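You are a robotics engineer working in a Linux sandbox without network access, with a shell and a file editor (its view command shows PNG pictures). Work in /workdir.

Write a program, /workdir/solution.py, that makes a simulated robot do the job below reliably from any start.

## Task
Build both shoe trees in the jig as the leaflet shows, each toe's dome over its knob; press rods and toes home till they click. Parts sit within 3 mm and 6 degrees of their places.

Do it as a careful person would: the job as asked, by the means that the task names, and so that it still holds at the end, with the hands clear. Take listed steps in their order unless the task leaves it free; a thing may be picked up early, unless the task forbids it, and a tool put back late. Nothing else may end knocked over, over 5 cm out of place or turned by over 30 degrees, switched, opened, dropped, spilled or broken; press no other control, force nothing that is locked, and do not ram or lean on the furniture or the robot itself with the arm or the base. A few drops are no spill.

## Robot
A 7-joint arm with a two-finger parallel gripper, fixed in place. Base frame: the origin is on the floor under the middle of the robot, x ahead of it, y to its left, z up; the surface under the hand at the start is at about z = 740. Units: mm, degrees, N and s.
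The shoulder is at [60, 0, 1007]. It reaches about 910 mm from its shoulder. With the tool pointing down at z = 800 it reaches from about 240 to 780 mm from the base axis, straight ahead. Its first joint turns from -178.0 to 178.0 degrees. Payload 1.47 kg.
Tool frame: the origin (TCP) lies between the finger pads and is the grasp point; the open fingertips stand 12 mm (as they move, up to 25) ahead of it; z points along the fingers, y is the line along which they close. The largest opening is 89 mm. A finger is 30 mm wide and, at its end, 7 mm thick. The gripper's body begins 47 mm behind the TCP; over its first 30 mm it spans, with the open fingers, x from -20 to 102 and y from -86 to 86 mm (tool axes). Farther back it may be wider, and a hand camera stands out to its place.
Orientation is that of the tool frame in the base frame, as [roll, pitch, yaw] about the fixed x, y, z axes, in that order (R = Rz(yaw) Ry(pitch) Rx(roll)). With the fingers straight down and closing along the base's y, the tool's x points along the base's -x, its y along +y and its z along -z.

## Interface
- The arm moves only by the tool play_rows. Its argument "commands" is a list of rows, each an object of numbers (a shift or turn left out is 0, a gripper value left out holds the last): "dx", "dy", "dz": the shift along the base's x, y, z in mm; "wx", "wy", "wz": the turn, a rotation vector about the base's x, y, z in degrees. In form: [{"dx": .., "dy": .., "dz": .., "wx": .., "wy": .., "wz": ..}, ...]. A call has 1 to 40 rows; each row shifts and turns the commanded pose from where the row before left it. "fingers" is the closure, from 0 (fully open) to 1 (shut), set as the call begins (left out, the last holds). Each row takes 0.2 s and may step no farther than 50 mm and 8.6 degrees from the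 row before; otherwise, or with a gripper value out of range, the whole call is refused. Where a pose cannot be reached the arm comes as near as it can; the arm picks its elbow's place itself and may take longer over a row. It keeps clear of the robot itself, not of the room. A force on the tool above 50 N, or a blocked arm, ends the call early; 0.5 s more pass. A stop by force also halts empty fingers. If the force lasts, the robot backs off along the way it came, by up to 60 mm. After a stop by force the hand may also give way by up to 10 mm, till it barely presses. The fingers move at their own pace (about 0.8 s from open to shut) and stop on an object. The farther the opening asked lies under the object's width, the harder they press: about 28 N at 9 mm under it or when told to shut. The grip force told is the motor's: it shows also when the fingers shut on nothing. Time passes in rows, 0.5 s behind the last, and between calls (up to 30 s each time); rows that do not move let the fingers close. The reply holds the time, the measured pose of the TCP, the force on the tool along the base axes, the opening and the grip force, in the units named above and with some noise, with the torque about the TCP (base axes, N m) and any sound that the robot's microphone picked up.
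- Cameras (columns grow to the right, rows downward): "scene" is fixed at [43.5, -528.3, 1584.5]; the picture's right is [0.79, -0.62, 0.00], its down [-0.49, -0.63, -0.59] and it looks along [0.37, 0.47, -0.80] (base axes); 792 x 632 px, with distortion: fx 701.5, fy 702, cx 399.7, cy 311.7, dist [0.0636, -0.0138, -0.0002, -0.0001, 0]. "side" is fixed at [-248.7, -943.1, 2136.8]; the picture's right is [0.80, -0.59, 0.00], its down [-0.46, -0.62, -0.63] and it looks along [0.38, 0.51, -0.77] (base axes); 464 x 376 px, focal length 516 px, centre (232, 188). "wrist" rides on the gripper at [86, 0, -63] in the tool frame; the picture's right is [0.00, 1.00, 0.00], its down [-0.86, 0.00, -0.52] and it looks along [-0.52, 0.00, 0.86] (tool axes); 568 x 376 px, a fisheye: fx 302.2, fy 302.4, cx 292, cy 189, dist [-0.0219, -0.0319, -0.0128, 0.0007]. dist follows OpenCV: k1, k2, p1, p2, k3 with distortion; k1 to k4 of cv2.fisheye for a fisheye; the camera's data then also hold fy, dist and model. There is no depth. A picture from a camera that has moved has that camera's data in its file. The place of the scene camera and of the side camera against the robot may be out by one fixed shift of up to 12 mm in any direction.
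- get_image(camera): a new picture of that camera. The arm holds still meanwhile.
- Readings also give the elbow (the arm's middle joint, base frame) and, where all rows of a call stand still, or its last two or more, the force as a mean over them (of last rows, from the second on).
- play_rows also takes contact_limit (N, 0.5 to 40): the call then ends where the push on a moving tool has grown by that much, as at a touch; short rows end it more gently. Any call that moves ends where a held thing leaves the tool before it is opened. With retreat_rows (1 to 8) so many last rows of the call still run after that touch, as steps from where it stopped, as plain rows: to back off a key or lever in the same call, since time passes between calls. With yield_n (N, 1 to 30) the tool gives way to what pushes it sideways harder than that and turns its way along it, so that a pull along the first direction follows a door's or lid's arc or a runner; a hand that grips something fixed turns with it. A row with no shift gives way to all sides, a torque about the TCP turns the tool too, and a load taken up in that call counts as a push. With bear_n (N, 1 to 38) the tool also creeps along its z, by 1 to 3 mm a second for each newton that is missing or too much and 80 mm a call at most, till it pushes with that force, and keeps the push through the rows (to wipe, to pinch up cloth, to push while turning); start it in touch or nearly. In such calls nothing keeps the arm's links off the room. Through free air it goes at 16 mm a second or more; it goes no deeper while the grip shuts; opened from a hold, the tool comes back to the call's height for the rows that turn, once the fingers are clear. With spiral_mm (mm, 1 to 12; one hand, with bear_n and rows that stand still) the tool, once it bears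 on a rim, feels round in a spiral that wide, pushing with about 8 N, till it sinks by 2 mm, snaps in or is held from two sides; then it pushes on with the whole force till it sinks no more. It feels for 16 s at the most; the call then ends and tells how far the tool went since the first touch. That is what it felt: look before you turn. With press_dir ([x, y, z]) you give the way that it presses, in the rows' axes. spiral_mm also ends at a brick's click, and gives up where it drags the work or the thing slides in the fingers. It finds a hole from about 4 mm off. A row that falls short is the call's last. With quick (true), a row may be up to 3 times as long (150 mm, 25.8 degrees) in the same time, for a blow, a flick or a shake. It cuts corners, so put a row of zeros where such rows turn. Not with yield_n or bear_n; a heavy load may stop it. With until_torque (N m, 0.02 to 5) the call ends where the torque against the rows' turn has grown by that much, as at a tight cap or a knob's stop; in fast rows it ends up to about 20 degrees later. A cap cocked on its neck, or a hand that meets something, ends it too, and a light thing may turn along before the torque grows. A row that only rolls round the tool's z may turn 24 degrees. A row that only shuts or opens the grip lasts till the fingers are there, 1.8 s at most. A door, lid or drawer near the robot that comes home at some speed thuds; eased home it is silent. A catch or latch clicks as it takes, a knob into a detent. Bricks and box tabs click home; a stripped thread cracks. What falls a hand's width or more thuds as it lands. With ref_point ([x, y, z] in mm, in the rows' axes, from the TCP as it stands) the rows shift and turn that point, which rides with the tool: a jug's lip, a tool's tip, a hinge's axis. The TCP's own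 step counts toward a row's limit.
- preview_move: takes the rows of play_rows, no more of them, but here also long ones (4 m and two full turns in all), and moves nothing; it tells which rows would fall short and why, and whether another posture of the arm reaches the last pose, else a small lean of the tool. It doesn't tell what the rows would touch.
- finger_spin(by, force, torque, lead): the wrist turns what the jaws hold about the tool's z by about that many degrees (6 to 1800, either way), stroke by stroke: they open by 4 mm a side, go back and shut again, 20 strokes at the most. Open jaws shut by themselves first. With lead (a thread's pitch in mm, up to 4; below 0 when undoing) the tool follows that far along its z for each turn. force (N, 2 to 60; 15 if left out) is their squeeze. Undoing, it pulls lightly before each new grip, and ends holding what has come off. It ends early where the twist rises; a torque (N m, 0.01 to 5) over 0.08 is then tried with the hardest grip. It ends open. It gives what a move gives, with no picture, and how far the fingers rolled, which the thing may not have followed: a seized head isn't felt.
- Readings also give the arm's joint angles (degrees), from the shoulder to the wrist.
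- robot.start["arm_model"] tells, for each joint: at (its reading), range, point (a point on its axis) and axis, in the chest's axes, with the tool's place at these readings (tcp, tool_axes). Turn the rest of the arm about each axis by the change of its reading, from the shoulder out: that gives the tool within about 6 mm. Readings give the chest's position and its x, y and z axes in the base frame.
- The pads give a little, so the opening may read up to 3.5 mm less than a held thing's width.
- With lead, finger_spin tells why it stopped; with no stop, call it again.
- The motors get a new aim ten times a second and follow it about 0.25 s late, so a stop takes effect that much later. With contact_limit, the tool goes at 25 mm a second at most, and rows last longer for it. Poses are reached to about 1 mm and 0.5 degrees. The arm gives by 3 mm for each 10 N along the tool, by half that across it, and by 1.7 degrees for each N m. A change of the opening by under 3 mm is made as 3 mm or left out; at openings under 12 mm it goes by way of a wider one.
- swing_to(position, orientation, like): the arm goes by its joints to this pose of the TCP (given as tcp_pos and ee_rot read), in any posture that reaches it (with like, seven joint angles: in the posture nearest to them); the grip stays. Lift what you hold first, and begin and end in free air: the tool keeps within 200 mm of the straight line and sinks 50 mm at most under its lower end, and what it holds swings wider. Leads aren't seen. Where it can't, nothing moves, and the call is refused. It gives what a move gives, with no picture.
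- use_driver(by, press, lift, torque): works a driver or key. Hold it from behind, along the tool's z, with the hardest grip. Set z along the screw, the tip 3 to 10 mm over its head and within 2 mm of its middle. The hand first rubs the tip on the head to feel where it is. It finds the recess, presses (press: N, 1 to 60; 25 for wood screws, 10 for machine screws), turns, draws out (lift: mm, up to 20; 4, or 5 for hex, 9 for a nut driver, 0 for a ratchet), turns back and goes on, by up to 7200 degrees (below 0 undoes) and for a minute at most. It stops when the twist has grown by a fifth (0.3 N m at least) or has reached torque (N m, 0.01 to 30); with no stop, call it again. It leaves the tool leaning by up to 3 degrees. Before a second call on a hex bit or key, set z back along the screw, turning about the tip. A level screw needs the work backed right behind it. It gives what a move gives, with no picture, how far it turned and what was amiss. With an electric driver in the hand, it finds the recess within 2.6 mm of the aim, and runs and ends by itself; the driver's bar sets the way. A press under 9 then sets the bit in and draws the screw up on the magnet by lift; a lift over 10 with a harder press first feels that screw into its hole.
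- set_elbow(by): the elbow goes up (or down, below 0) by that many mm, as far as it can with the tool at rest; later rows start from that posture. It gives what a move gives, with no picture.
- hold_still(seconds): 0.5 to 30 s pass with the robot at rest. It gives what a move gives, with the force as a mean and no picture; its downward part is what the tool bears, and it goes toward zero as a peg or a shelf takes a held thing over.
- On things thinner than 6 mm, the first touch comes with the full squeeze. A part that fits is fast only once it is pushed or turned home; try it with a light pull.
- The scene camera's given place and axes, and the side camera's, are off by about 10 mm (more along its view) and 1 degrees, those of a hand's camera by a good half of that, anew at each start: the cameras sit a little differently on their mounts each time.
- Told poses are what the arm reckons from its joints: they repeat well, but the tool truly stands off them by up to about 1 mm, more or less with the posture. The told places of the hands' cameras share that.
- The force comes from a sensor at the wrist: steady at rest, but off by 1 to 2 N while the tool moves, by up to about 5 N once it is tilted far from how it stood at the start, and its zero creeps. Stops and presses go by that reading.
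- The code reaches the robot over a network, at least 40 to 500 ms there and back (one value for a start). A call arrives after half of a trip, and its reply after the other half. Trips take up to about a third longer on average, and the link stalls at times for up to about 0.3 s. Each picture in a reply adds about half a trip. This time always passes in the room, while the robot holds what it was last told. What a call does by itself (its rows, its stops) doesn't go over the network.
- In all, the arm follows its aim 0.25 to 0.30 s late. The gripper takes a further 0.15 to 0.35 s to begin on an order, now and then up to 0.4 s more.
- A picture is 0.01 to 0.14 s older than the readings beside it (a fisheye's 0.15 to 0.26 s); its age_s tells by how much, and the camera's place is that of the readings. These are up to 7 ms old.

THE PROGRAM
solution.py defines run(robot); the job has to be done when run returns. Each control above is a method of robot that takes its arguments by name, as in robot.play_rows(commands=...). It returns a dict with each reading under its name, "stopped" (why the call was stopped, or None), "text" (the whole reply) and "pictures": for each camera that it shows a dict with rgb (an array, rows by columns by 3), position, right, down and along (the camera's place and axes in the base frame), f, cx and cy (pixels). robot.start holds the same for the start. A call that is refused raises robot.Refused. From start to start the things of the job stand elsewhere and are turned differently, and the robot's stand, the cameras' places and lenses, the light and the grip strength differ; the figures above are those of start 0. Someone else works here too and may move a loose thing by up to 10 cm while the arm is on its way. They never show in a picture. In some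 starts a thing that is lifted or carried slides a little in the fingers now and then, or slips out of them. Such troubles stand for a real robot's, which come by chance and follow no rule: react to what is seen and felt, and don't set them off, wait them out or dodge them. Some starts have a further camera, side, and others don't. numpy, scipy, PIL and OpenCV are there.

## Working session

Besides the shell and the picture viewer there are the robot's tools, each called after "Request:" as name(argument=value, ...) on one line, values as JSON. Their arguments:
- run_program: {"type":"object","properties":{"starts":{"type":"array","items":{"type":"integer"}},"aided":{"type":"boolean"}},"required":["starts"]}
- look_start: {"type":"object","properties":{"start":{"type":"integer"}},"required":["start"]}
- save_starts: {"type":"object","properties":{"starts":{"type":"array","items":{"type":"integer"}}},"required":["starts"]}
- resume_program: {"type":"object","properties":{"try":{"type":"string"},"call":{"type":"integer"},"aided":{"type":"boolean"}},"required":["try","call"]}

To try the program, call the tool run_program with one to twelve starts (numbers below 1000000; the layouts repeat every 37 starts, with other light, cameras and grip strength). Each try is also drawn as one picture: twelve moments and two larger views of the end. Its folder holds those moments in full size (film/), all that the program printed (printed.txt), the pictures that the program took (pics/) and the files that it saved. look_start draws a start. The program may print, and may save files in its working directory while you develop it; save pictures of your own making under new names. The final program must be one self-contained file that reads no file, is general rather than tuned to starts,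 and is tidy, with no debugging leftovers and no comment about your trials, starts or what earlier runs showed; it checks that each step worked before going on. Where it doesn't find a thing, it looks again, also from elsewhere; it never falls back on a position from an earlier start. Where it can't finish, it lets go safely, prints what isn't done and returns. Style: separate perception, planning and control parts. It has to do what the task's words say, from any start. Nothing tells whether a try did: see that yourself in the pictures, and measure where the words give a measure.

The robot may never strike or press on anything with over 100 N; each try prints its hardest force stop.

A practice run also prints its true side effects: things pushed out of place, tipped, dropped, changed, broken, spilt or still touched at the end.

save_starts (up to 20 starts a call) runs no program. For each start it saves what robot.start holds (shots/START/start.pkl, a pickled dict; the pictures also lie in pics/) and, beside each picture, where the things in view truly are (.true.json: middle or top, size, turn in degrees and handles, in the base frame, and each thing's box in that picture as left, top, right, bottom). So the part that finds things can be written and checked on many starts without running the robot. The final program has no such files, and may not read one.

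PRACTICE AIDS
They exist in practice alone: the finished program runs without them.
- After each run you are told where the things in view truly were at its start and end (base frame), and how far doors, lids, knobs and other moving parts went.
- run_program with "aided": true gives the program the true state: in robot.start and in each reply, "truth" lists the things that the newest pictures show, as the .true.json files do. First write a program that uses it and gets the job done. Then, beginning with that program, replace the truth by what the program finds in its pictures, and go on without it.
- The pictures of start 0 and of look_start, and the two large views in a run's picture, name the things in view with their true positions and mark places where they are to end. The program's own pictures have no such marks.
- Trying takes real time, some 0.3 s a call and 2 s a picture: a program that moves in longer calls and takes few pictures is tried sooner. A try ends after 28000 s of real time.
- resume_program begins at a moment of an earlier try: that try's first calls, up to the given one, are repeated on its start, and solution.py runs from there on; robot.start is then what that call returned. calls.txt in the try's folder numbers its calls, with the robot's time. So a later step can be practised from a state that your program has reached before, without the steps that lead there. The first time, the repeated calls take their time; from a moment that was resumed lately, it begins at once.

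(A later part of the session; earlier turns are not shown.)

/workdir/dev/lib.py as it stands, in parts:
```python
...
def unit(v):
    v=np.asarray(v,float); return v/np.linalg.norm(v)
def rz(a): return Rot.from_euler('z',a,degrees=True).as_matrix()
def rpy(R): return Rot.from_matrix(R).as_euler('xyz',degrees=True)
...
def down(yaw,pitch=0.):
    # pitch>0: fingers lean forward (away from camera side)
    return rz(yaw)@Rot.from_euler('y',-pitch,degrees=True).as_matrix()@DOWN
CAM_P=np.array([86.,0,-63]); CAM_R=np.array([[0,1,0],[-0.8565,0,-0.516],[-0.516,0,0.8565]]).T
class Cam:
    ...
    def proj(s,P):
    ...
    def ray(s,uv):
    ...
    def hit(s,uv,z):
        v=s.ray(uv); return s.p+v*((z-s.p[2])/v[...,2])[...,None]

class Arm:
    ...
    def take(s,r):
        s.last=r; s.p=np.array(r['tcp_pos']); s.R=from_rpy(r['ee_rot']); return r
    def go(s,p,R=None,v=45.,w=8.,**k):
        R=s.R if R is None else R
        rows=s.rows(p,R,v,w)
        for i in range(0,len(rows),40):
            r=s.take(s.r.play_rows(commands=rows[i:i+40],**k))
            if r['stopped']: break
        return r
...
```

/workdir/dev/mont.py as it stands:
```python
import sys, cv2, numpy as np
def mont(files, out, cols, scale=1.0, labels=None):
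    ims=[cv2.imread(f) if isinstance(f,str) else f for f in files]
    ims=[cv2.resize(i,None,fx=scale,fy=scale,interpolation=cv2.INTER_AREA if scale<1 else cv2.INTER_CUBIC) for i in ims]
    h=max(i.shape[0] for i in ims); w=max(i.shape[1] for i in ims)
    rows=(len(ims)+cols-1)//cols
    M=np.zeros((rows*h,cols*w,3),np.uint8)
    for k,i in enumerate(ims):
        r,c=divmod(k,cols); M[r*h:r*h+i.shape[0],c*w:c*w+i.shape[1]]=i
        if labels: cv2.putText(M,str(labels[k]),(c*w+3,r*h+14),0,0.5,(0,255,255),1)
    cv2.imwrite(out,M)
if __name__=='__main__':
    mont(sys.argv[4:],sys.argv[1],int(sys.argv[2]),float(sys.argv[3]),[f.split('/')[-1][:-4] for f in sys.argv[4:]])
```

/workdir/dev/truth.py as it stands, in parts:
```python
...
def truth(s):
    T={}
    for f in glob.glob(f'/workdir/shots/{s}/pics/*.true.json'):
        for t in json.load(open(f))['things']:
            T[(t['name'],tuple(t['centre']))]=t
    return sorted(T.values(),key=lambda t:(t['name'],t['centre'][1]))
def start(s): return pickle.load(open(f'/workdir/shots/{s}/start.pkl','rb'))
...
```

View /workdir/out/m1.png

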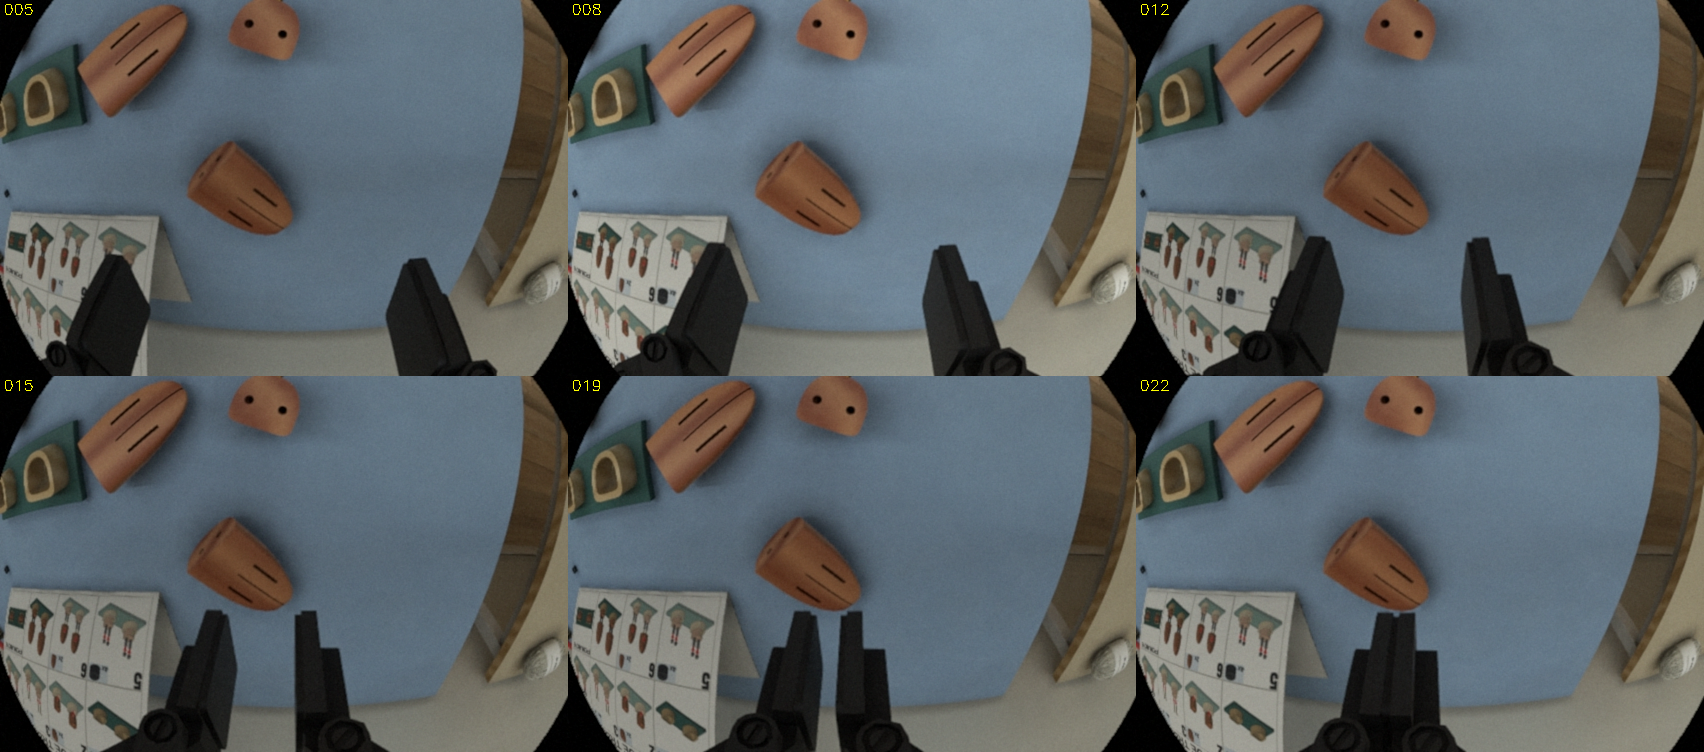

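View /workdir/out/m2.png

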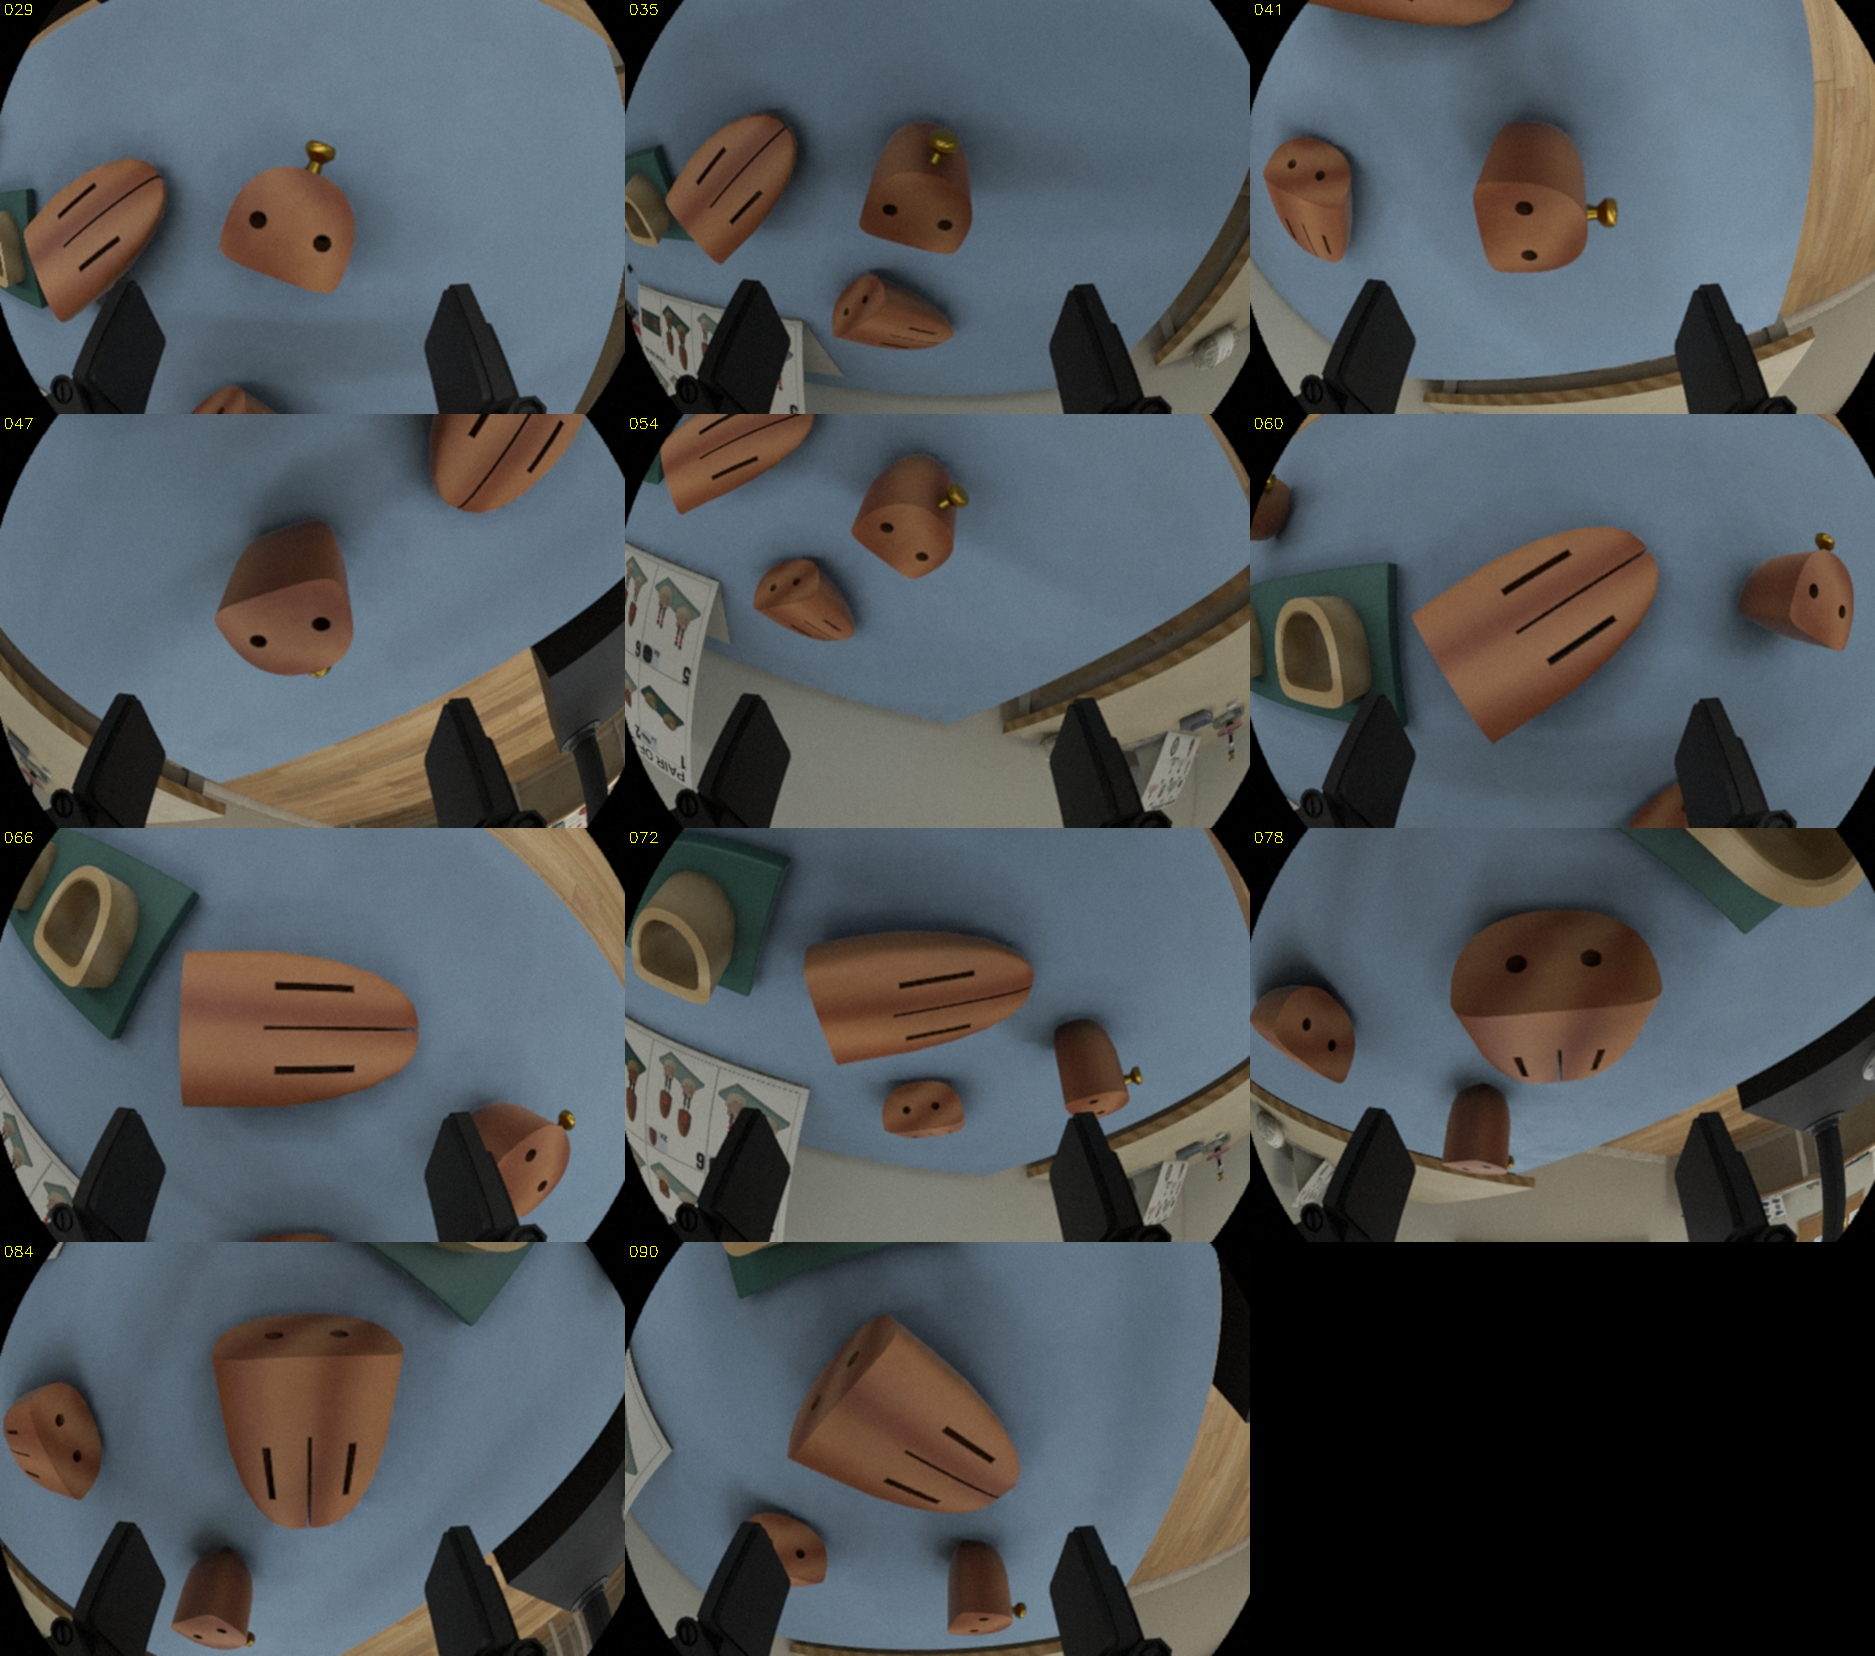

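View /workdir/out/m3.png

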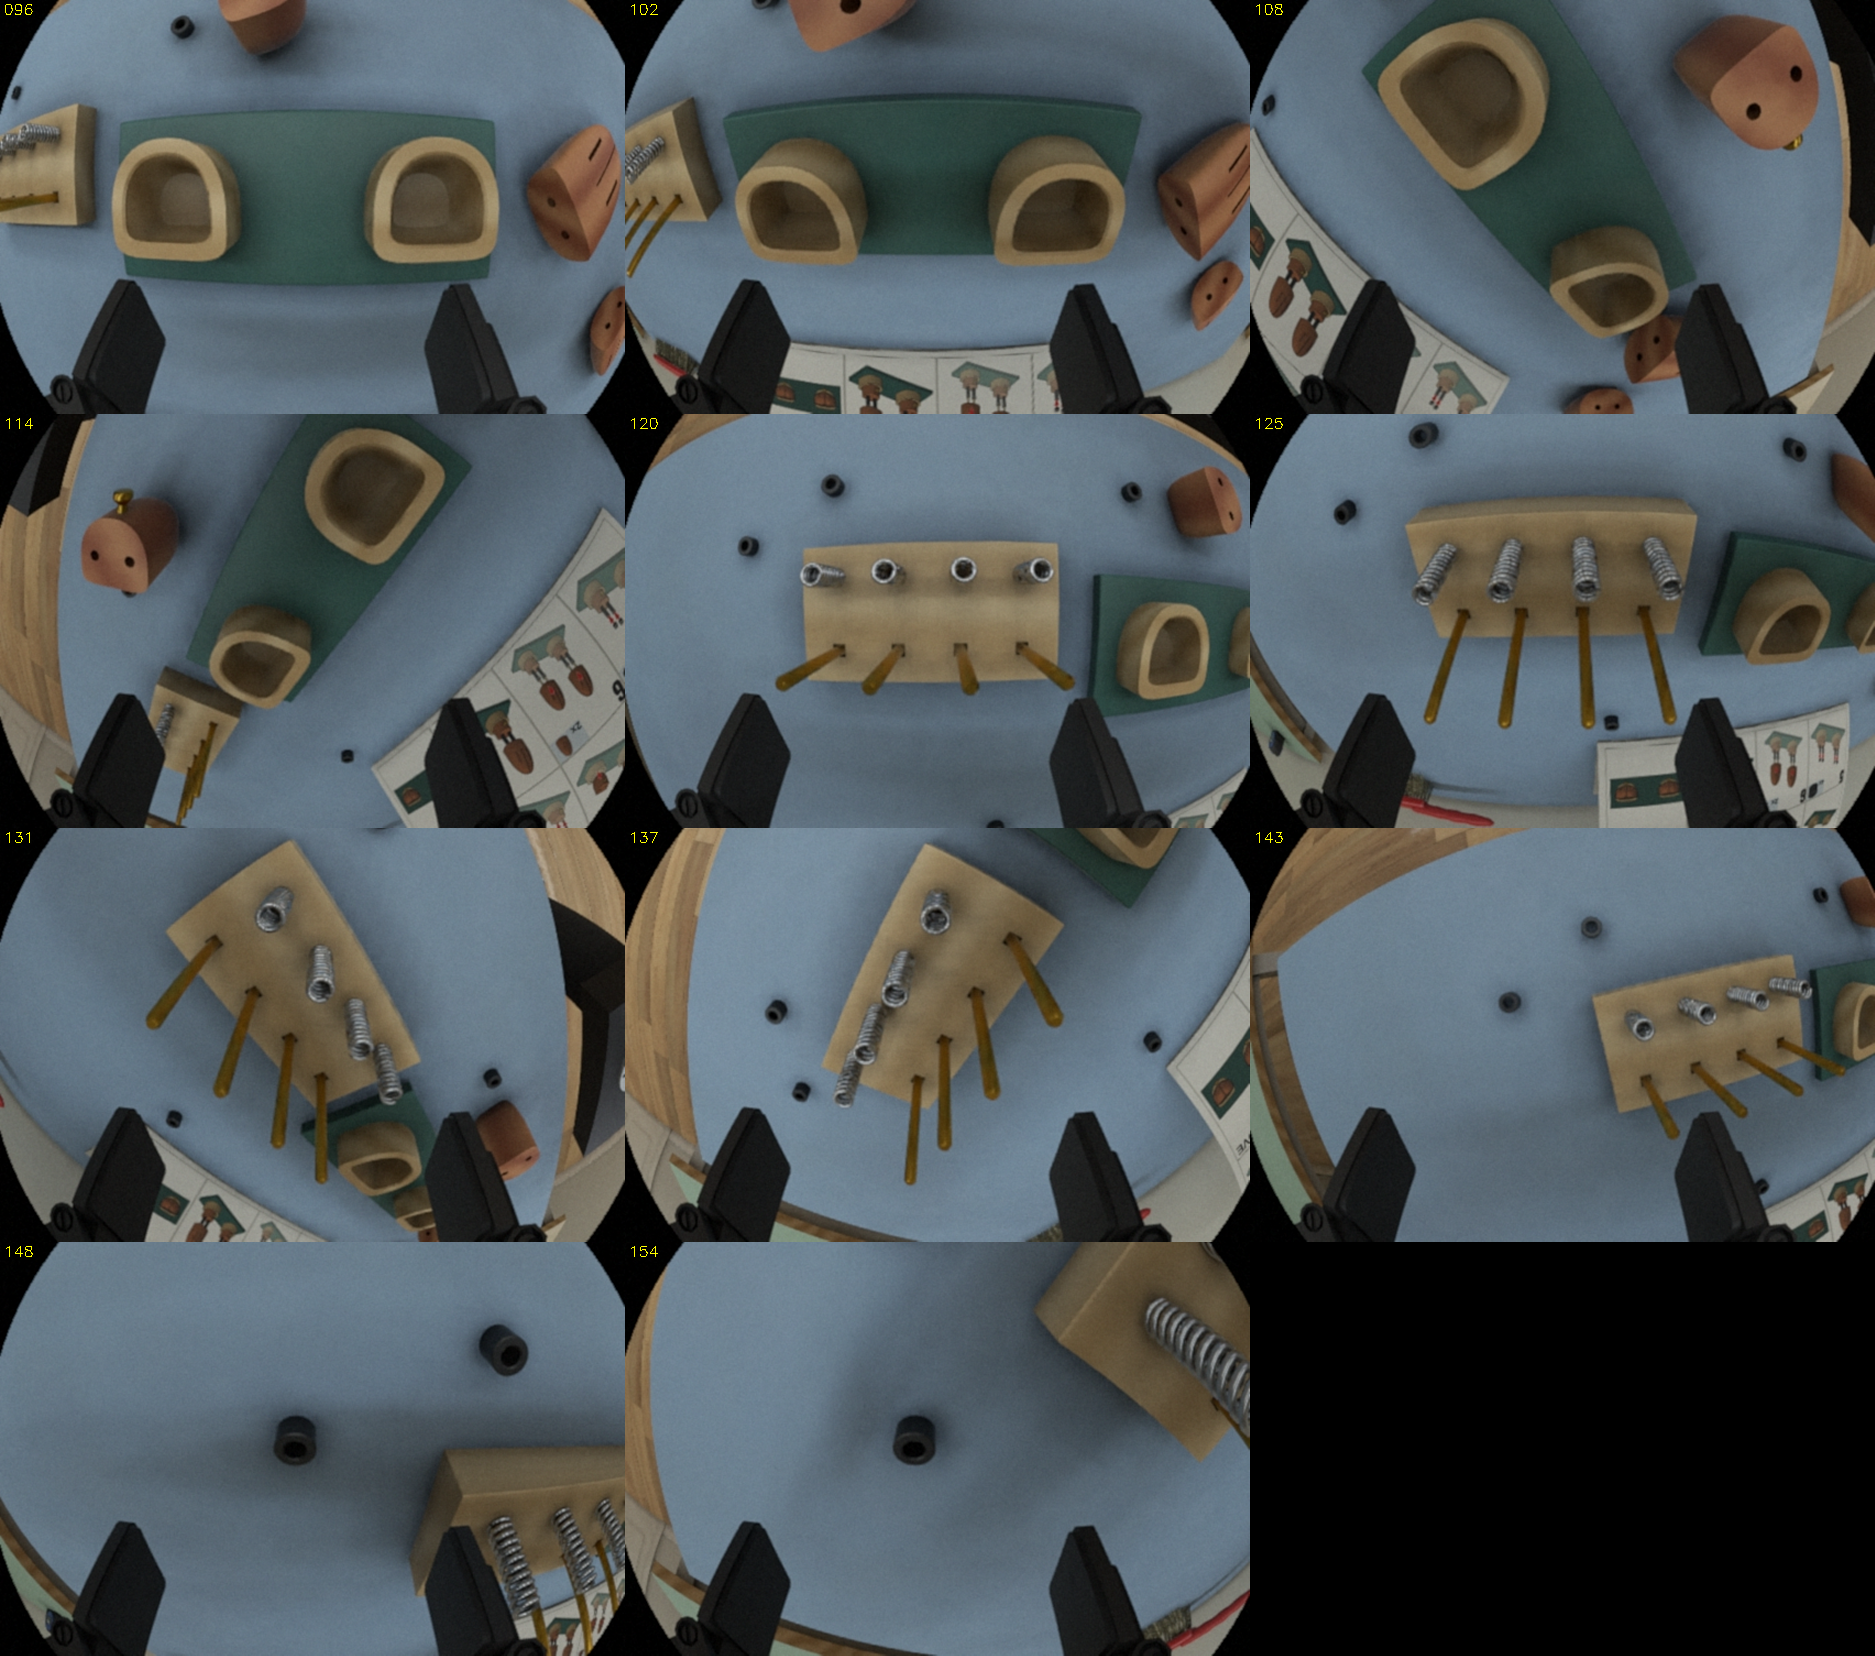

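```bash
cd /workdir; cat > dev/ba0.py <<'E'
import sys,glob,json,pickle; sys.path.insert(0,'/workdir/dev')
from lib import *
from scipy.optimize import least_squares
from scipy.sparse import lil_matrix
def load(f):
    return cv2.imread(f), json.load(open(f[:-4]+'.json'))
def corrected(d,x):
    c=Cam(d); c.p=c.p+c.R@x[:3]; c.R=c.R@Rot.from_rotvec(x[3:6],degrees=True).as_matrix()
    if len(x)>6:
        c.K=c.K.copy(); c.K[0,0]+=x[6]; c.K[1,1]+=x[6]; c.K[0,2]+=x[7]; c.K[1,2]+=x[8]; c.D=c.D.copy(); c.D[0]+=x[9]*.01
    return c
def tri(cams,uvs):
    A=np.zeros((3,3)); b=np.zeros(3)
    for c,uv in zip(cams,uvs):
        v=c.ray(np.array(uv,float)); M=np.eye(3)-np.outer(v,v); A+=M; b+=M@c.p
    return np.linalg.solve(A+1e-9*np.eye(3),b)
if __name__=='__main__':
    F=sorted(glob.glob('runs/005_start0/pics/*wrist.png')); F=[F[0],F[1]]+F[7:]
    I=[load(f) for f in F]
    # dark round blobs = heel holes
    P0=[]
    for c,yaw in (((326,-65),-164),((409,327),-110)):
        d=rz(yaw)[:2,0]; n=rz(yaw)[:2,1]
        for s in (-1,1): P0.append(np.r_[np.array(c)+s*15*n-5*d,810])
    for f,(im,d) in zip(F,I):
        c=Cam(d); uv=c.proj(np.array(P0)); 
        g=im[...,2].astype(np.float32); bh=cv2.morphologyEx(g,cv2.MORPH_BLACKHAT,cv2.getStructuringElement(2,(31,31)))
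        cl=g+bh; m=(bh>0.45*cl)&(cl>90)
        n,l,st,ce=cv2.connectedComponentsWithStats(m.astype(np.uint8))
        out=[]
        for k in range(1,n):
            if st[k,4]>12 and st[k,4]/(st[k,2]*st[k,3])>0.55:
                p=c.hit(ce[k],810); 
                if min(np.hypot(p[0]-326,p[1]+65),np.hypot(p[0]-409,p[1]-327))<45: out.append((ce[k].round(1).tolist(),p[:2].round(1).tolist()))
        print(f[-13:-10],out)
E
python3 dev/ba0.py
```

```text
000 []
005 [([248.7, 23.2], [404.6, 298.0]), ([282.1, 33.7], [414.8, 325.6])]
029 [([234.1, 199.5], [412.9, 297.3]), ([292.4, 221.0], [424.0, 326.8])]
035 [([285.3, 136.4], [376.9, 323.5]), ([290.2, 204.1], [422.9, 325.8])]
041 [([249.0, 188.8], [424.5, 304.8]), ([253.7, 231.7], [435.5, 333.9])]
047 [([291.7, 190.6], [421.2, 317.7]), ([234.5, 206.0], [432.0, 346.8])]
054 [([237.5, 102.8], [415.2, 295.6]), ([269.5, 129.1], [425.4, 323.3])]
060 [([522.4, 119.2], [383.2, 323.0]), ([512.0, 160.3], [409.2, 310.7]), ([537.8, 179.3], [419.9, 339.0])]
066 [([512.5, 267.2], [389.9, 321.8]), ([482.0, 297.0], [416.6, 311.6]), ([492.5, 324.9], [427.2, 340.2])]
072 []
078 [([236.4, 301.3], [416.4, 287.6]), ([236.0, 314.2], [392.6, 342.3])]
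084 [([201.2, 353.1], [421.3, 329.9]), ([227.2, 358.5], [400.7, 322.3]), ([179.5, 358.5], [432.2, 359.0])]
090 []
096 []
102 [([204.5, 4.9], [333.2, -84.6])]
108 [([496.0, 66.6], [312.7, -86.5]), ([457.3, 100.9], [342.1, -78.2])]
114 [([85.7, 128.1], [294.2, -85.0]), ([117.4, 134.0], [323.3, -76.6]), ([116.2, 163.3], [327.9, -101.1])]
120 [([540.8, 61.2], [305.3, -72.9]), ([550.9, 92.1], [334.2, -64.8])]
125 []
131 []
137 []
143 []
148 []
154 []
```

```bash
cd /workdir; cat > dev/ba1.py <<'E'
import sys; sys.path.insert(0,'/workdir/dev')
from ba0 import *
J=lambda n,r='005':json.load(open(f'runs/{r}_start0/pics/{n}_wrist.json'))
tr=[{'005':(248.7,23.2),'029':(234.1,199.5),'041':(249.0,188.8),'047':(291.7,190.6),'054':(237.5,102.8),'060':(512.0,160.3),'066':(482.0,297.0),'084':(201.2,353.1)},
{'005':(282.1,33.7),'029':(292.4,221.0),'035':(290.2,204.1),'041':(253.7,231.7),'047':(234.5,206.0),'054':(269.5,129.1),'060':(537.8,179.3),'066':(492.5,324.9),'084':(179.5,358.5)},
{'108':(496.0,66.6),'114':(85.7,128.1),'120':(540.8,61.2)},{'102':(204.5,4.9),'108':(457.3,100.9),'114':(117.4,134.0),'120':(550.9,92.1)}]
D={n:J(n) for t in tr for n in t}
def res(x,show=False):
    C={n:corrected(D[n],x) for n in D}; r=[]
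    for t in tr:
        P=tri([C[n] for n in t],list(t.values())); e=np.array([C[n].proj(P)-t[n] for n in t]); r+=list(e.ravel())
        if show: print(P.round(2),e.round(2).tolist())
    return np.array(r)
for n in (6,10):
    s=least_squares(res,np.zeros(n),loss='soft_l1',f_scale=.5); print(s.x.round(2),np.sqrt(np.mean(s.fun**2))); res(s.x,True)
E
python3 dev/ba1.py
```

```text
[ 9.28  0.33 12.81 -0.51  0.49  0.18] 0.7816228555805866
[413.52 310.34 810.49] [[-0.97, -0.37], [-0.15, -1.02], [-0.08, -0.01], [0.25, -0.59], [1.45, -0.16], [0.49, 1.9], [-0.08, 0.67], [0.33, 0.05]]
[423.45 336.79 810.59] [[-0.92, -0.24], [-0.84, -1.38], [0.43, -0.56], [-0.17, -0.45], [0.26, -0.52], [1.35, 0.15], [0.66, 1.85], [-0.23, 0.75], [0.19, 0.18]]
[315.26 -78.54 811.05] [[-0.51, 1.75], [-0.0, 0.52], [-0.51, -0.89]]
[342.17 -70.91 811.04] [[0.19, -0.05], [-0.69, 1.69], [-0.04, 0.5], [-0.47, -0.88]]
[ 8.06 -0.08 14.77  0.81  2.71 -0.02 -2.2   8.89 -6.6   0.14] 0.6432708241047416
[413.48 310.21 810.01] [[-0.26, -0.51], [-0.72, -0.17], [-0.26, 0.16], [0.62, -0.06], [1.32, -0.64], [0.3, 2.35], [0.1, -0.05], [0.11, 0.19]]
[423.34 336.82 809.99] [[-0.37, -0.01], [-0.85, -0.41], [-0.02, -0.29], [-0.42, -0.03], [0.04, -0.11], [1.13, 0.04], [0.55, 1.61], [0.29, -0.7], [0.08, 0.03]]
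[315.68 -79.72 810.64] [[-0.17, 0.5], [0.31, 0.19], [-0.12, -0.52]]
[342.62 -71.83 810.72] [[0.46, -0.78], [-0.92, 1.23], [-0.15, 0.61], [-0.28, -0.49]]
```

```bash
cd /workdir; cat >> dev/lib.py <<'E'

def skew(a): return np.array([[0,-a[2],a[1]],[a[2],0,-a[0]],[-a[1],a[0],0.]])
class Kin:
    def __init__(s,start):
        m=start['arm_model']; o=np.array(start['chest position']); 
        s.q0=np.array(m['at']); s.lim=np.array(m['range']); s.pt=np.array(m['point'])+o; s.ax=np.array([unit(a) for a in m['axis']])
        s.p0=np.array(m['tcp'])+o; u,_,vt=np.linalg.svd(np.array(m['tool_axes']).T); s.R0=u@vt
        s.K=[skew(a) for a in s.ax]; s.K2=[k@k for k in s.K]
    def fk(s,q):
        R=np.eye(3); t=np.zeros(3); P=np.empty((7,3)); A=np.empty((7,3)); d=np.radians(np.asarray(q)-s.q0)
        for i in range(7):
            P[i]=R@s.pt[i]+t; A[i]=R@s.ax[i]
            R=R@(np.eye(3)+np.sin(d[i])*s.K[i]+(1-np.cos(d[i]))*s.K2[i]); t=P[i]-R@s.pt[i]
        return R@s.p0+t,R@s.R0,P,A
    def ik(s,p,R,q,w3=.02):
        q=np.array(q,float)
        for it in range(60):
            pp,RR,P,A=s.fk(q); e=np.r_[(p-pp)/300,cv2.Rodrigues(R@RR.T)[0].ravel()]
            J=np.vstack([np.cross(A,pp-P).T/300,A.T])
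            Ji=J.T@np.linalg.inv(J@J.T+1e-3*np.eye(6))
            n=np.zeros(7); n[2]=-np.radians(q[2])*(1 if it<40 else 0)
            dq=Ji@e+(n-Ji@(J@n)); m=np.abs(dq).max()
            q=np.clip(q+np.degrees(dq)*min(1,.4/(m+1e-9)),s.lim[:,0]+3,s.lim[:,1]-3)
            if m<1e-3: break
        pp,RR,_,_=s.fk(q)
        return q if np.linalg.norm(p-pp)<1 and np.trace(R@RR.T)>2.9997 else None
    def solve(s,p,R):
        az=np.degrees(np.arctan2(p[1],p[0]-60)); yaw=np.degrees(np.arctan2(R[0,1],R[1,1]))*-1+180
        return s.ik(np.asarray(p,float),R,[az,10,0,100,0,70,np.clip((az-yaw+180)%360-180,-160,160)])
E
python3 - <<'E'
import sys; sys.path.insert(0,'dev')
from lib import *; from truth import *
k=Kin(start(3)); print(k.fk(start(0)['joint angles'])[:2], start(0)['tcp_pos'])
p,R,P,A=k.fk([0]*7); print(p.round(1),R.round(3),P.round(1),A.round(3))
for yaw in (180,90,-90,20): print(yaw,k.solve([500,0,800],down(yaw)).round())
for r in (200,250,300,400,600,700,750,780): print(r,k.solve([r,0,780],down(180)))
for pit in (10,20,30,40):
  for r in range(760,950,5):
    q=k.solve([r,0,765],down(180,-pit))
    if q is None: print(pit,r-60,qq.round()); break
    qq=q
for s in range(37):
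    out=[]
    for t in truth(s):
        d=np.array(t['centre'][:2])-[60,0]; r=np.hypot(*d); az=np.degrees(np.arctan2(d[1],d[0]))
        if r>700 or r<240: out.append((t['name'].split()[0],int(r))+((int((t['yaw']-90-az+180)%360-180),) if 'toe' in t['name'] else (int((t['yaw']-az+180)%360-180),) if 'heel' in t['name'] else ()))
    print(s,out)
E
```

```text
(array([ 461.63499949,  -32.68414609, 1035.85446629]), array([[-9.99999157e-01, -1.03883373e-03, -7.78852086e-04],
       [-1.04082194e-03,  9.99996190e-01,  2.55670062e-03],
       [ 7.76193132e-04,  2.55750911e-03, -9.99996428e-01]])) [461.6, -32.8, 1035.8]
[-4.1000e+01 -2.0000e-01  1.8891e+03] [[-1.  0.  0.]
 [-0. -1. -0.]
 [ 0. -0.  1.]] [[ 5.9900e+01 -2.0000e-01  1.0069e+03]
 [ 5.9900e+01 -2.0000e-01  1.0069e+03]
 [ 6.0000e+01 -2.0000e-01  1.2999e+03]
 [ 1.1240e+02 -2.0000e-01  1.2999e+03]
 [ 3.4900e+01 -2.0000e-01  1.6423e+03]
 [ 3.4900e+01 -2.0000e-01  1.6423e+03]
 [-4.1100e+01 -2.0000e-01  1.7393e+03]] [[ 0.  0.  1.]
 [-0.  1.  0.]
 [ 0. -0.  1.]
 [-0.  1.  0.]
 [ 0. -0.  1.]
 [-0.  1.  0.]
 [ 0. -0.  1.]]
180 [  0.  11.   0. 135.   0.  35.   0.]
90 [  0.  11.   0. 135.   0.  35.  90.]
-90 [  0.  11.   0. 135.   0.  35. -90.]
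20 [  0.  11.   0. 135.  -0.  35. 160.]
200 None
250 None
300 [ 2.51853021e-02 -2.13659199e+01  3.74747928e-03  1.74900401e+02
  7.82603536e-03  2.64526359e+01  2.94015355e-02]
400 [ 1.56144106e-02 -1.47116999e+00  1.97420638e-03  1.55593159e+02
  1.93701462e-03  2.58646603e+01  2.34710031e-02]
600 [ 9.29911469e-03  2.83016889e+01  3.46552063e-04  1.11823548e+02
 -8.87484298e-04  3.98619068e+01  1.59226573e-02]
700 [ 8.55985529e-03  4.54956297e+01 -3.63643320e-04  8.21854750e+01
 -9.30414538e-04  5.23059329e+01  1.26946092e-02]
750 [ 8.50824576e-03  5.76000612e+01 -5.96232010e-04  6.04662164e+01
 -9.96023202e-04  6.19207856e+01  1.10553742e-02]
780 [ 8.71346723e-03  7.08896601e+01 -3.20872451e-04  3.61737942e+01
 -1.54610394e-03  7.29236382e+01  9.86042872e-03]
10 770 [ 0. 77. -0. 30. -0. 63.  0.]
20 805 [ 0. 77. -0. 35. -0. 49.  0.]
30 840 [ 0. 86. -0. 23. -0. 41.  0.]
40 860 [ 0. 84. -0. 33. -0. 24.  0.]
0 []
1 [('brass', 730), ('brass', 711), ('toe', 712, -104), ('toe', 803, 85)]
2 []
3 [('spring', 777)]
4 [('heel', 716, -172)]
5 [('spring', 739), ('spring', 722)]
6 [('spring', 700)]
7 []
8 []
9 []
10 [('heel', 711, -61), ('spring', 742), ('spring', 735)]
11 []
12 [('heel', 708, 102), ('spring', 702)]
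13 [('heel', 719, 44), ('spring', 736)]
14 [('heel', 793, 86), ('toe', 724, -58)]
15 [('brass', 730), ('brass', 711)]
16 [('brass', 743), ('brass', 736), ('brass', 732), ('brass', 729), ('toe', 724, 49)]
17 []
18 [('brass', 736), ('brass', 700), ('coil', 717)]
19 [('spring', 791)]
20 [('brass', 703), ('brass', 710), ('heel', 706, -70)]
21 [('brass', 720), ('brass', 717), ('brass', 715), ('brass', 716)]
22 [('spring', 743), ('spring', 722), ('toe', 778, -106)]
23 []
24 [('brass', 705), ('heel', 729, -164), ('spring', 769), ('toe', 811, 144)]
25 [('brass', 738), ('brass', 725), ('brass', 714), ('brass', 705), ('spring', 745)]
26 [('heel', 734, -60), ('spring', 702), ('toe', 718, -10), ('toe', 772, 39)]
27 []
28 []
29 [('brass', 755), ('brass', 730), ('brass', 706), ('coil', 720)]
30 [('toe', 727, 18), ('toe', 811, 118)]
31 []
32 []
33 [('toe', 718, -162)]
34 []
35 []
36 []
```

```bash
cd /workdir; cat dev/lib.py > solution.py; cat >> solution.py <<'E'

def run(robot):
    a=Arm(robot); k=Kin(robot.start)
    def snap(tag):
        r=a.take(robot.hold_still(seconds=0.5)); p=robot.get_image(camera='wrist'); print(tag,r['t'],r['tcp_pos'],r['ee_rot'],r['joint angles'])
        return p
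    def swing(p,R):
        q=k.solve(p,R)
        if q is None: print('no ik'); return False
        try:
            r=a.take(robot.swing_to(position=[float(v) for v in p],orientation=[float(v) for v in rpy(R)],like=[float(v) for v in q]))
        except robot.Refused as e:
            print('refused',e); return False
        print('  swing',r['t'],(a.p-p).round(1),q.round(),r['joint angles'],r['stopped']); return True
    def view(tag,t,d,yaw,el):
        a.go([a.p[0],a.p[1],max(a.p[2],960)])
        R=down(yaw,90-el-31.07); p=np.asarray(t)-R@CAM_R[:,2]*d-R@CAM_P
        if k.solve(p,R) is None: print('no ik',tag,yaw,el); return
        if swing([p[0],p[1],max(p[2],960)],R):
            a.go(p,R); snap(f'{tag} {yaw} {el}')
    for yaw in (89,134,179,224,269,314,359):
        view('toe',[433,479,800],200,yaw,12)
    for yaw in (134,224,314):
        view('toe',[433,479,820],200,yaw,60)
    view('toe',[433,479,820],200,224,88)
    for yaw in (103,148,193,283):
        view('heel',[289,217,775],170,yaw,15)
    for yaw in (103,193,283):
        view('heel',[289,217,800],150,yaw,88)
    for yaw,el in ((133,88),(223,88),(313,88),(223,40),(133,30)):
        view('toel',[248,481,770],180,yaw,el)
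E
```

```text
(no output)
```

Request:
run_program(starts=[9])

```text
start 9: the program ran to its end; ended at 139 s after 99 calls; force stops 0; side effects: none; picture: runs/006_start9/film.png
truly, at the start (base frame, mm): heel block middle [67.0, 440.0, 775.0], turned -155.0 degrees; coil spring middle [521.0, 133.0, 790.0], turned 156.0 degrees; spring ferrule middle [556.0, 354.0, 746.0], turned -56.0 degrees; coil spring middle [557.0, 117.0, 790.0], turned 156.0 degrees; spring ferrule middle [399.0, 163.0, 746.0], turned 115.0 degrees; heel block middle [289.0, 217.0, 775.0], turned 13.0 degrees; coil spring middle [594.0, 101.0, 790.0], turned 156.0 degrees; spring ferrule middle [740.0, 150.0, 746.0], turned -104.0 degrees; coil spring middle [630.0, 85.0, 790.0], turned 156.0 degrees; spring ferrule middle [733.0, 50.0, 746.0], turned -27.0 degrees; brass rod middle [540.0, 177.0, 799.0], turned 156.0 degrees; brass rod middle [577.0, 161.0, 799.0], turned 156.0 degrees; toe block middle [248.0, 481.0, 755.0], turned -47.0 degrees; brass rod middle [613.0, 145.0, 799.0], turned 156.0 degrees; brass rod middle [650.0, 129.0, 799.0], turned 156.0 degrees; toe block middle [433.0, 479.0, 803.0], turned 134.0 degrees
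truly, at the end (base frame, mm): heel block middle [67.0, 440.0, 775.0], turned -155.0 degrees; coil spring middle [521.0, 133.0, 790.0], turned 156.0 degrees; spring ferrule middle [556.0, 354.0, 746.0], turned -56.0 degrees; coil spring middle [557.0, 117.0, 790.0], turned 156.0 degrees; spring ferrule middle [399.0, 163.0, 746.0], turned 115.0 degrees; heel block middle [289.0, 217.0, 775.0], turned 13.0 degrees; coil spring middle [594.0, 101.0, 790.0], turned 156.0 degrees; spring ferrule middle [740.0, 150.0, 746.0], turned -104.0 degrees; coil spring middle [630.0, 85.0, 790.0], turned 156.0 degrees; spring ferrule middle [733.0, 50.0, 746.0], turned -27.0 degrees; brass rod middle [540.0, 177.0, 799.0], turned 156.0 degrees; brass rod middle [577.0, 161.0, 799.0], turned 156.0 degrees; toe block middle [248.0, 481.0, 755.0], turned -47.0 degrees; brass rod middle [613.0, 145.0, 799.0], turned 156.0 degrees; brass rod middle [650.0, 129.0, 799.0], turned 156.0 degrees; toe block middle [433.0, 479.0, 803.0], turned 134.0 degrees
[53.8, 7.1, -1.2, 127.7, -13.3, 17.0, 20.3]
  swing 61.4 [ 0.2  0.4 -0.2] [  2. -34.  -0. 156.  45.  75.  60.] [1.5, -34.1, 0.0, 155.9, 44.8, 74.8, 60.0] None
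heel 103 15 63.8 [302.3, 159.6, 833.4] [-179.9, 44.0, -76.7] [5.0, -13.8, 0.9, 162.4, 57.1, 55.5, 38.7]
  swing 66.8 [ 0.7 -0.1 -0.3] [ 13.  -2.  -0. 125.  29.  91.  36.] [10.4, -1.7, 2.1, 124.7, 29.1, 91.6, 35.8] None
heel 148 15 69.2 [338.1, 186.0, 834.0] [-180.0, 43.6, -32.3] [11.2, 10.5, 3.1, 132.4, 31.1, 72.8, 27.6]
  swing 72.7 [ 0.1 -0.6 -0.3] [ 30.  16.  -0. 101.  12. 105.  16.] [29.2, 15.6, 1.1, 101.5, 12.1, 105.1, 16.1] None
heel 193 15 75.1 [346.0, 230.2, 834.0] [-180.0, 43.9, 12.9] [29.2, 25.3, 1.6, 109.5, 11.7, 87.6, 13.0]
  swing 79.9 [ 0.7 -0.2 -0.5] [ 69.   6.   0. 115. -23.  97. -29.] [64.7, 5.7, 3.9, 115.3, -23.6, 96.9, -28.8] None
heel 283 15 82.5 [275.7, 274.2, 833.5] [-179.7, 43.8, 103.2] [65.9, 17.1, 1.6, 122.6, -24.5, 79.4, -22.4]
  swing 88.4 [ 0.6 -0.8 -0.2] [ 62.  -8.   0. 127. -19.  84. 145.] [57.6, -7.9, 4.4, 127.0, -18.2, 83.8, 144.7] None
heel 103 88 90.8 [279.8, 255.6, 853.1] [180.0, -29.2, -76.8] [56.2, 1.7, 5.1, 135.3, -20.9, 67.0, 150.4]
no ik heel 193 88
  swing 98.9 [ 0.6 -0.5 -0.8] [  17.  -39.   -0.  156.   32.   65. -101.] [18.0, -38.8, -1.2, 155.8, 31.7, 64.5, -100.3] None
heel 283 88 101.3 [297.5, 179.1, 853.8] [180.0, -29.1, 103.0] [23.2, -25.3, -2.3, 164.8, 41.9, 44.3, -113.5]
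  swing 108.3 [ 0.6 -0.3 -0.9] [ 82.  27.   0.  82. -22.  90. 133.] [81.9, 27.5, 0.5, 82.1, -22.2, 89.9, 133.1] None
toel 133 88 110.7 [221.4, 508.9, 853.5] [-179.8, -29.0, -47.0] [81.3, 33.0, 0.6, 91.1, -23.4, 76.2, 138.5]
  swing 114.8 [ 0.3 -0.3  0. ] [ 74. -11.   0. 139. -30.  30.  55.] [74.9, -10.9, -0.9, 139.0, -30.2, 30.0, 54.5] None
toel 223 88 117.2 [219.9, 454.5, 852.9] [-180.0, -28.9, 42.9] [69.3, 3.2, 0.5, 141.6, -55.3, 15.5, 78.2]
  swing 122.5 [ 0.2 -0.3  0. ] [ 54.   3.  -0. 119.  35.  57. -98.] [68.5, 2.7, -14.9, 119.4, 35.4, 57.4, -98.4] None
toel 313 88 125.7 [273.1, 453.3, 852.9] [-179.9, -29.0, 133.2] [66.7, 13.0, -11.6, 124.6, 45.6, 46.0, -111.2]
  swing 130.4 [0.  0.7 0. ] [64. 32. -0. 73.  7. 93. 20.] [63.5, 32.0, 0.7, 72.5, 6.3, 93.1, 20.7] None
toel 223 40 132.8 [274.2, 505.0, 854.1] [180.0, 18.9, 42.9] [63.2, 35.9, 1.3, 83.9, 6.1, 77.9, 19.3]
  swing 136.5 [-0.2  0.2 -0.9] [ 52.   2.  -0. 120.  34.  58.  81.] [57.2, 2.3, -4.7, 119.8, 34.4, 57.8, 81.1] None
toel 133 30 138.9 [282.3, 444.1, 847.3] [-179.9, 28.9, -46.7] [51.4, 12.9, 2.8, 125.5, 42.1, 44.0, 69.3]
```

```bash
cd /workdir; grep -v swing runs/006_start9/printed.txt | cut -c1-60 | head -16; python3 - <<'E'
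import sys,glob; sys.path.insert(0,'dev')
import cv2
from mont import mont
f=sorted(glob.glob('runs/006_start9/pics/*wrist.png'))[1:]
print(len(f))
L=[x.split('/')[-1][:3] for x in f]
mont([cv2.rotate(cv2.imread(x),cv2.ROTATE_180)[:,100:450] for x in f],'out/m1.png',6,.9,L)
E
```

```text
toe 89 12 8.2 [431.6, 387.7, 862.1] [-180.0, 46.8, -91.0] [4
toe 134 12 14.1 [495.6, 413.3, 860.5] [-180.0, 46.9, -46.3] 
no ik toe 179 12
no ik toe 224 12
no ik toe 269 12
toe 314 12 24.0 [369.9, 543.7, 861.6] [179.5, 46.9, 133.9] [
toe 359 12 30.2 [342.3, 480.7, 861.8] [180.0, 46.9, 178.9] [
toe 134 60 38.5 [444.5, 468.3, 929.3] [-180.0, -1.2, -45.8] 
toe 224 60 45.2 [444.0, 489.0, 928.1] [-179.9, -1.5, 44.0] [
toe 314 60 51.6 [423.0, 490.1, 929.7] [-179.7, -1.2, 134.0] 
toe 224 88 58.4 [405.9, 452.7, 923.3] [-179.8, -28.9, 44.0] 
heel 103 15 63.8 [302.3, 159.6, 833.4] [-179.9, 44.0, -76.7]
heel 148 15 69.2 [338.1, 186.0, 834.0] [-180.0, 43.6, -32.3]
heel 193 15 75.1 [346.0, 230.2, 834.0] [-180.0, 43.9, 12.9] 
heel 283 15 82.5 [275.7, 274.2, 833.5] [-179.7, 43.8, 103.2]
heel 103 88 90.8 [279.8, 255.6, 853.1] [180.0, -29.2, -76.8]
19
```

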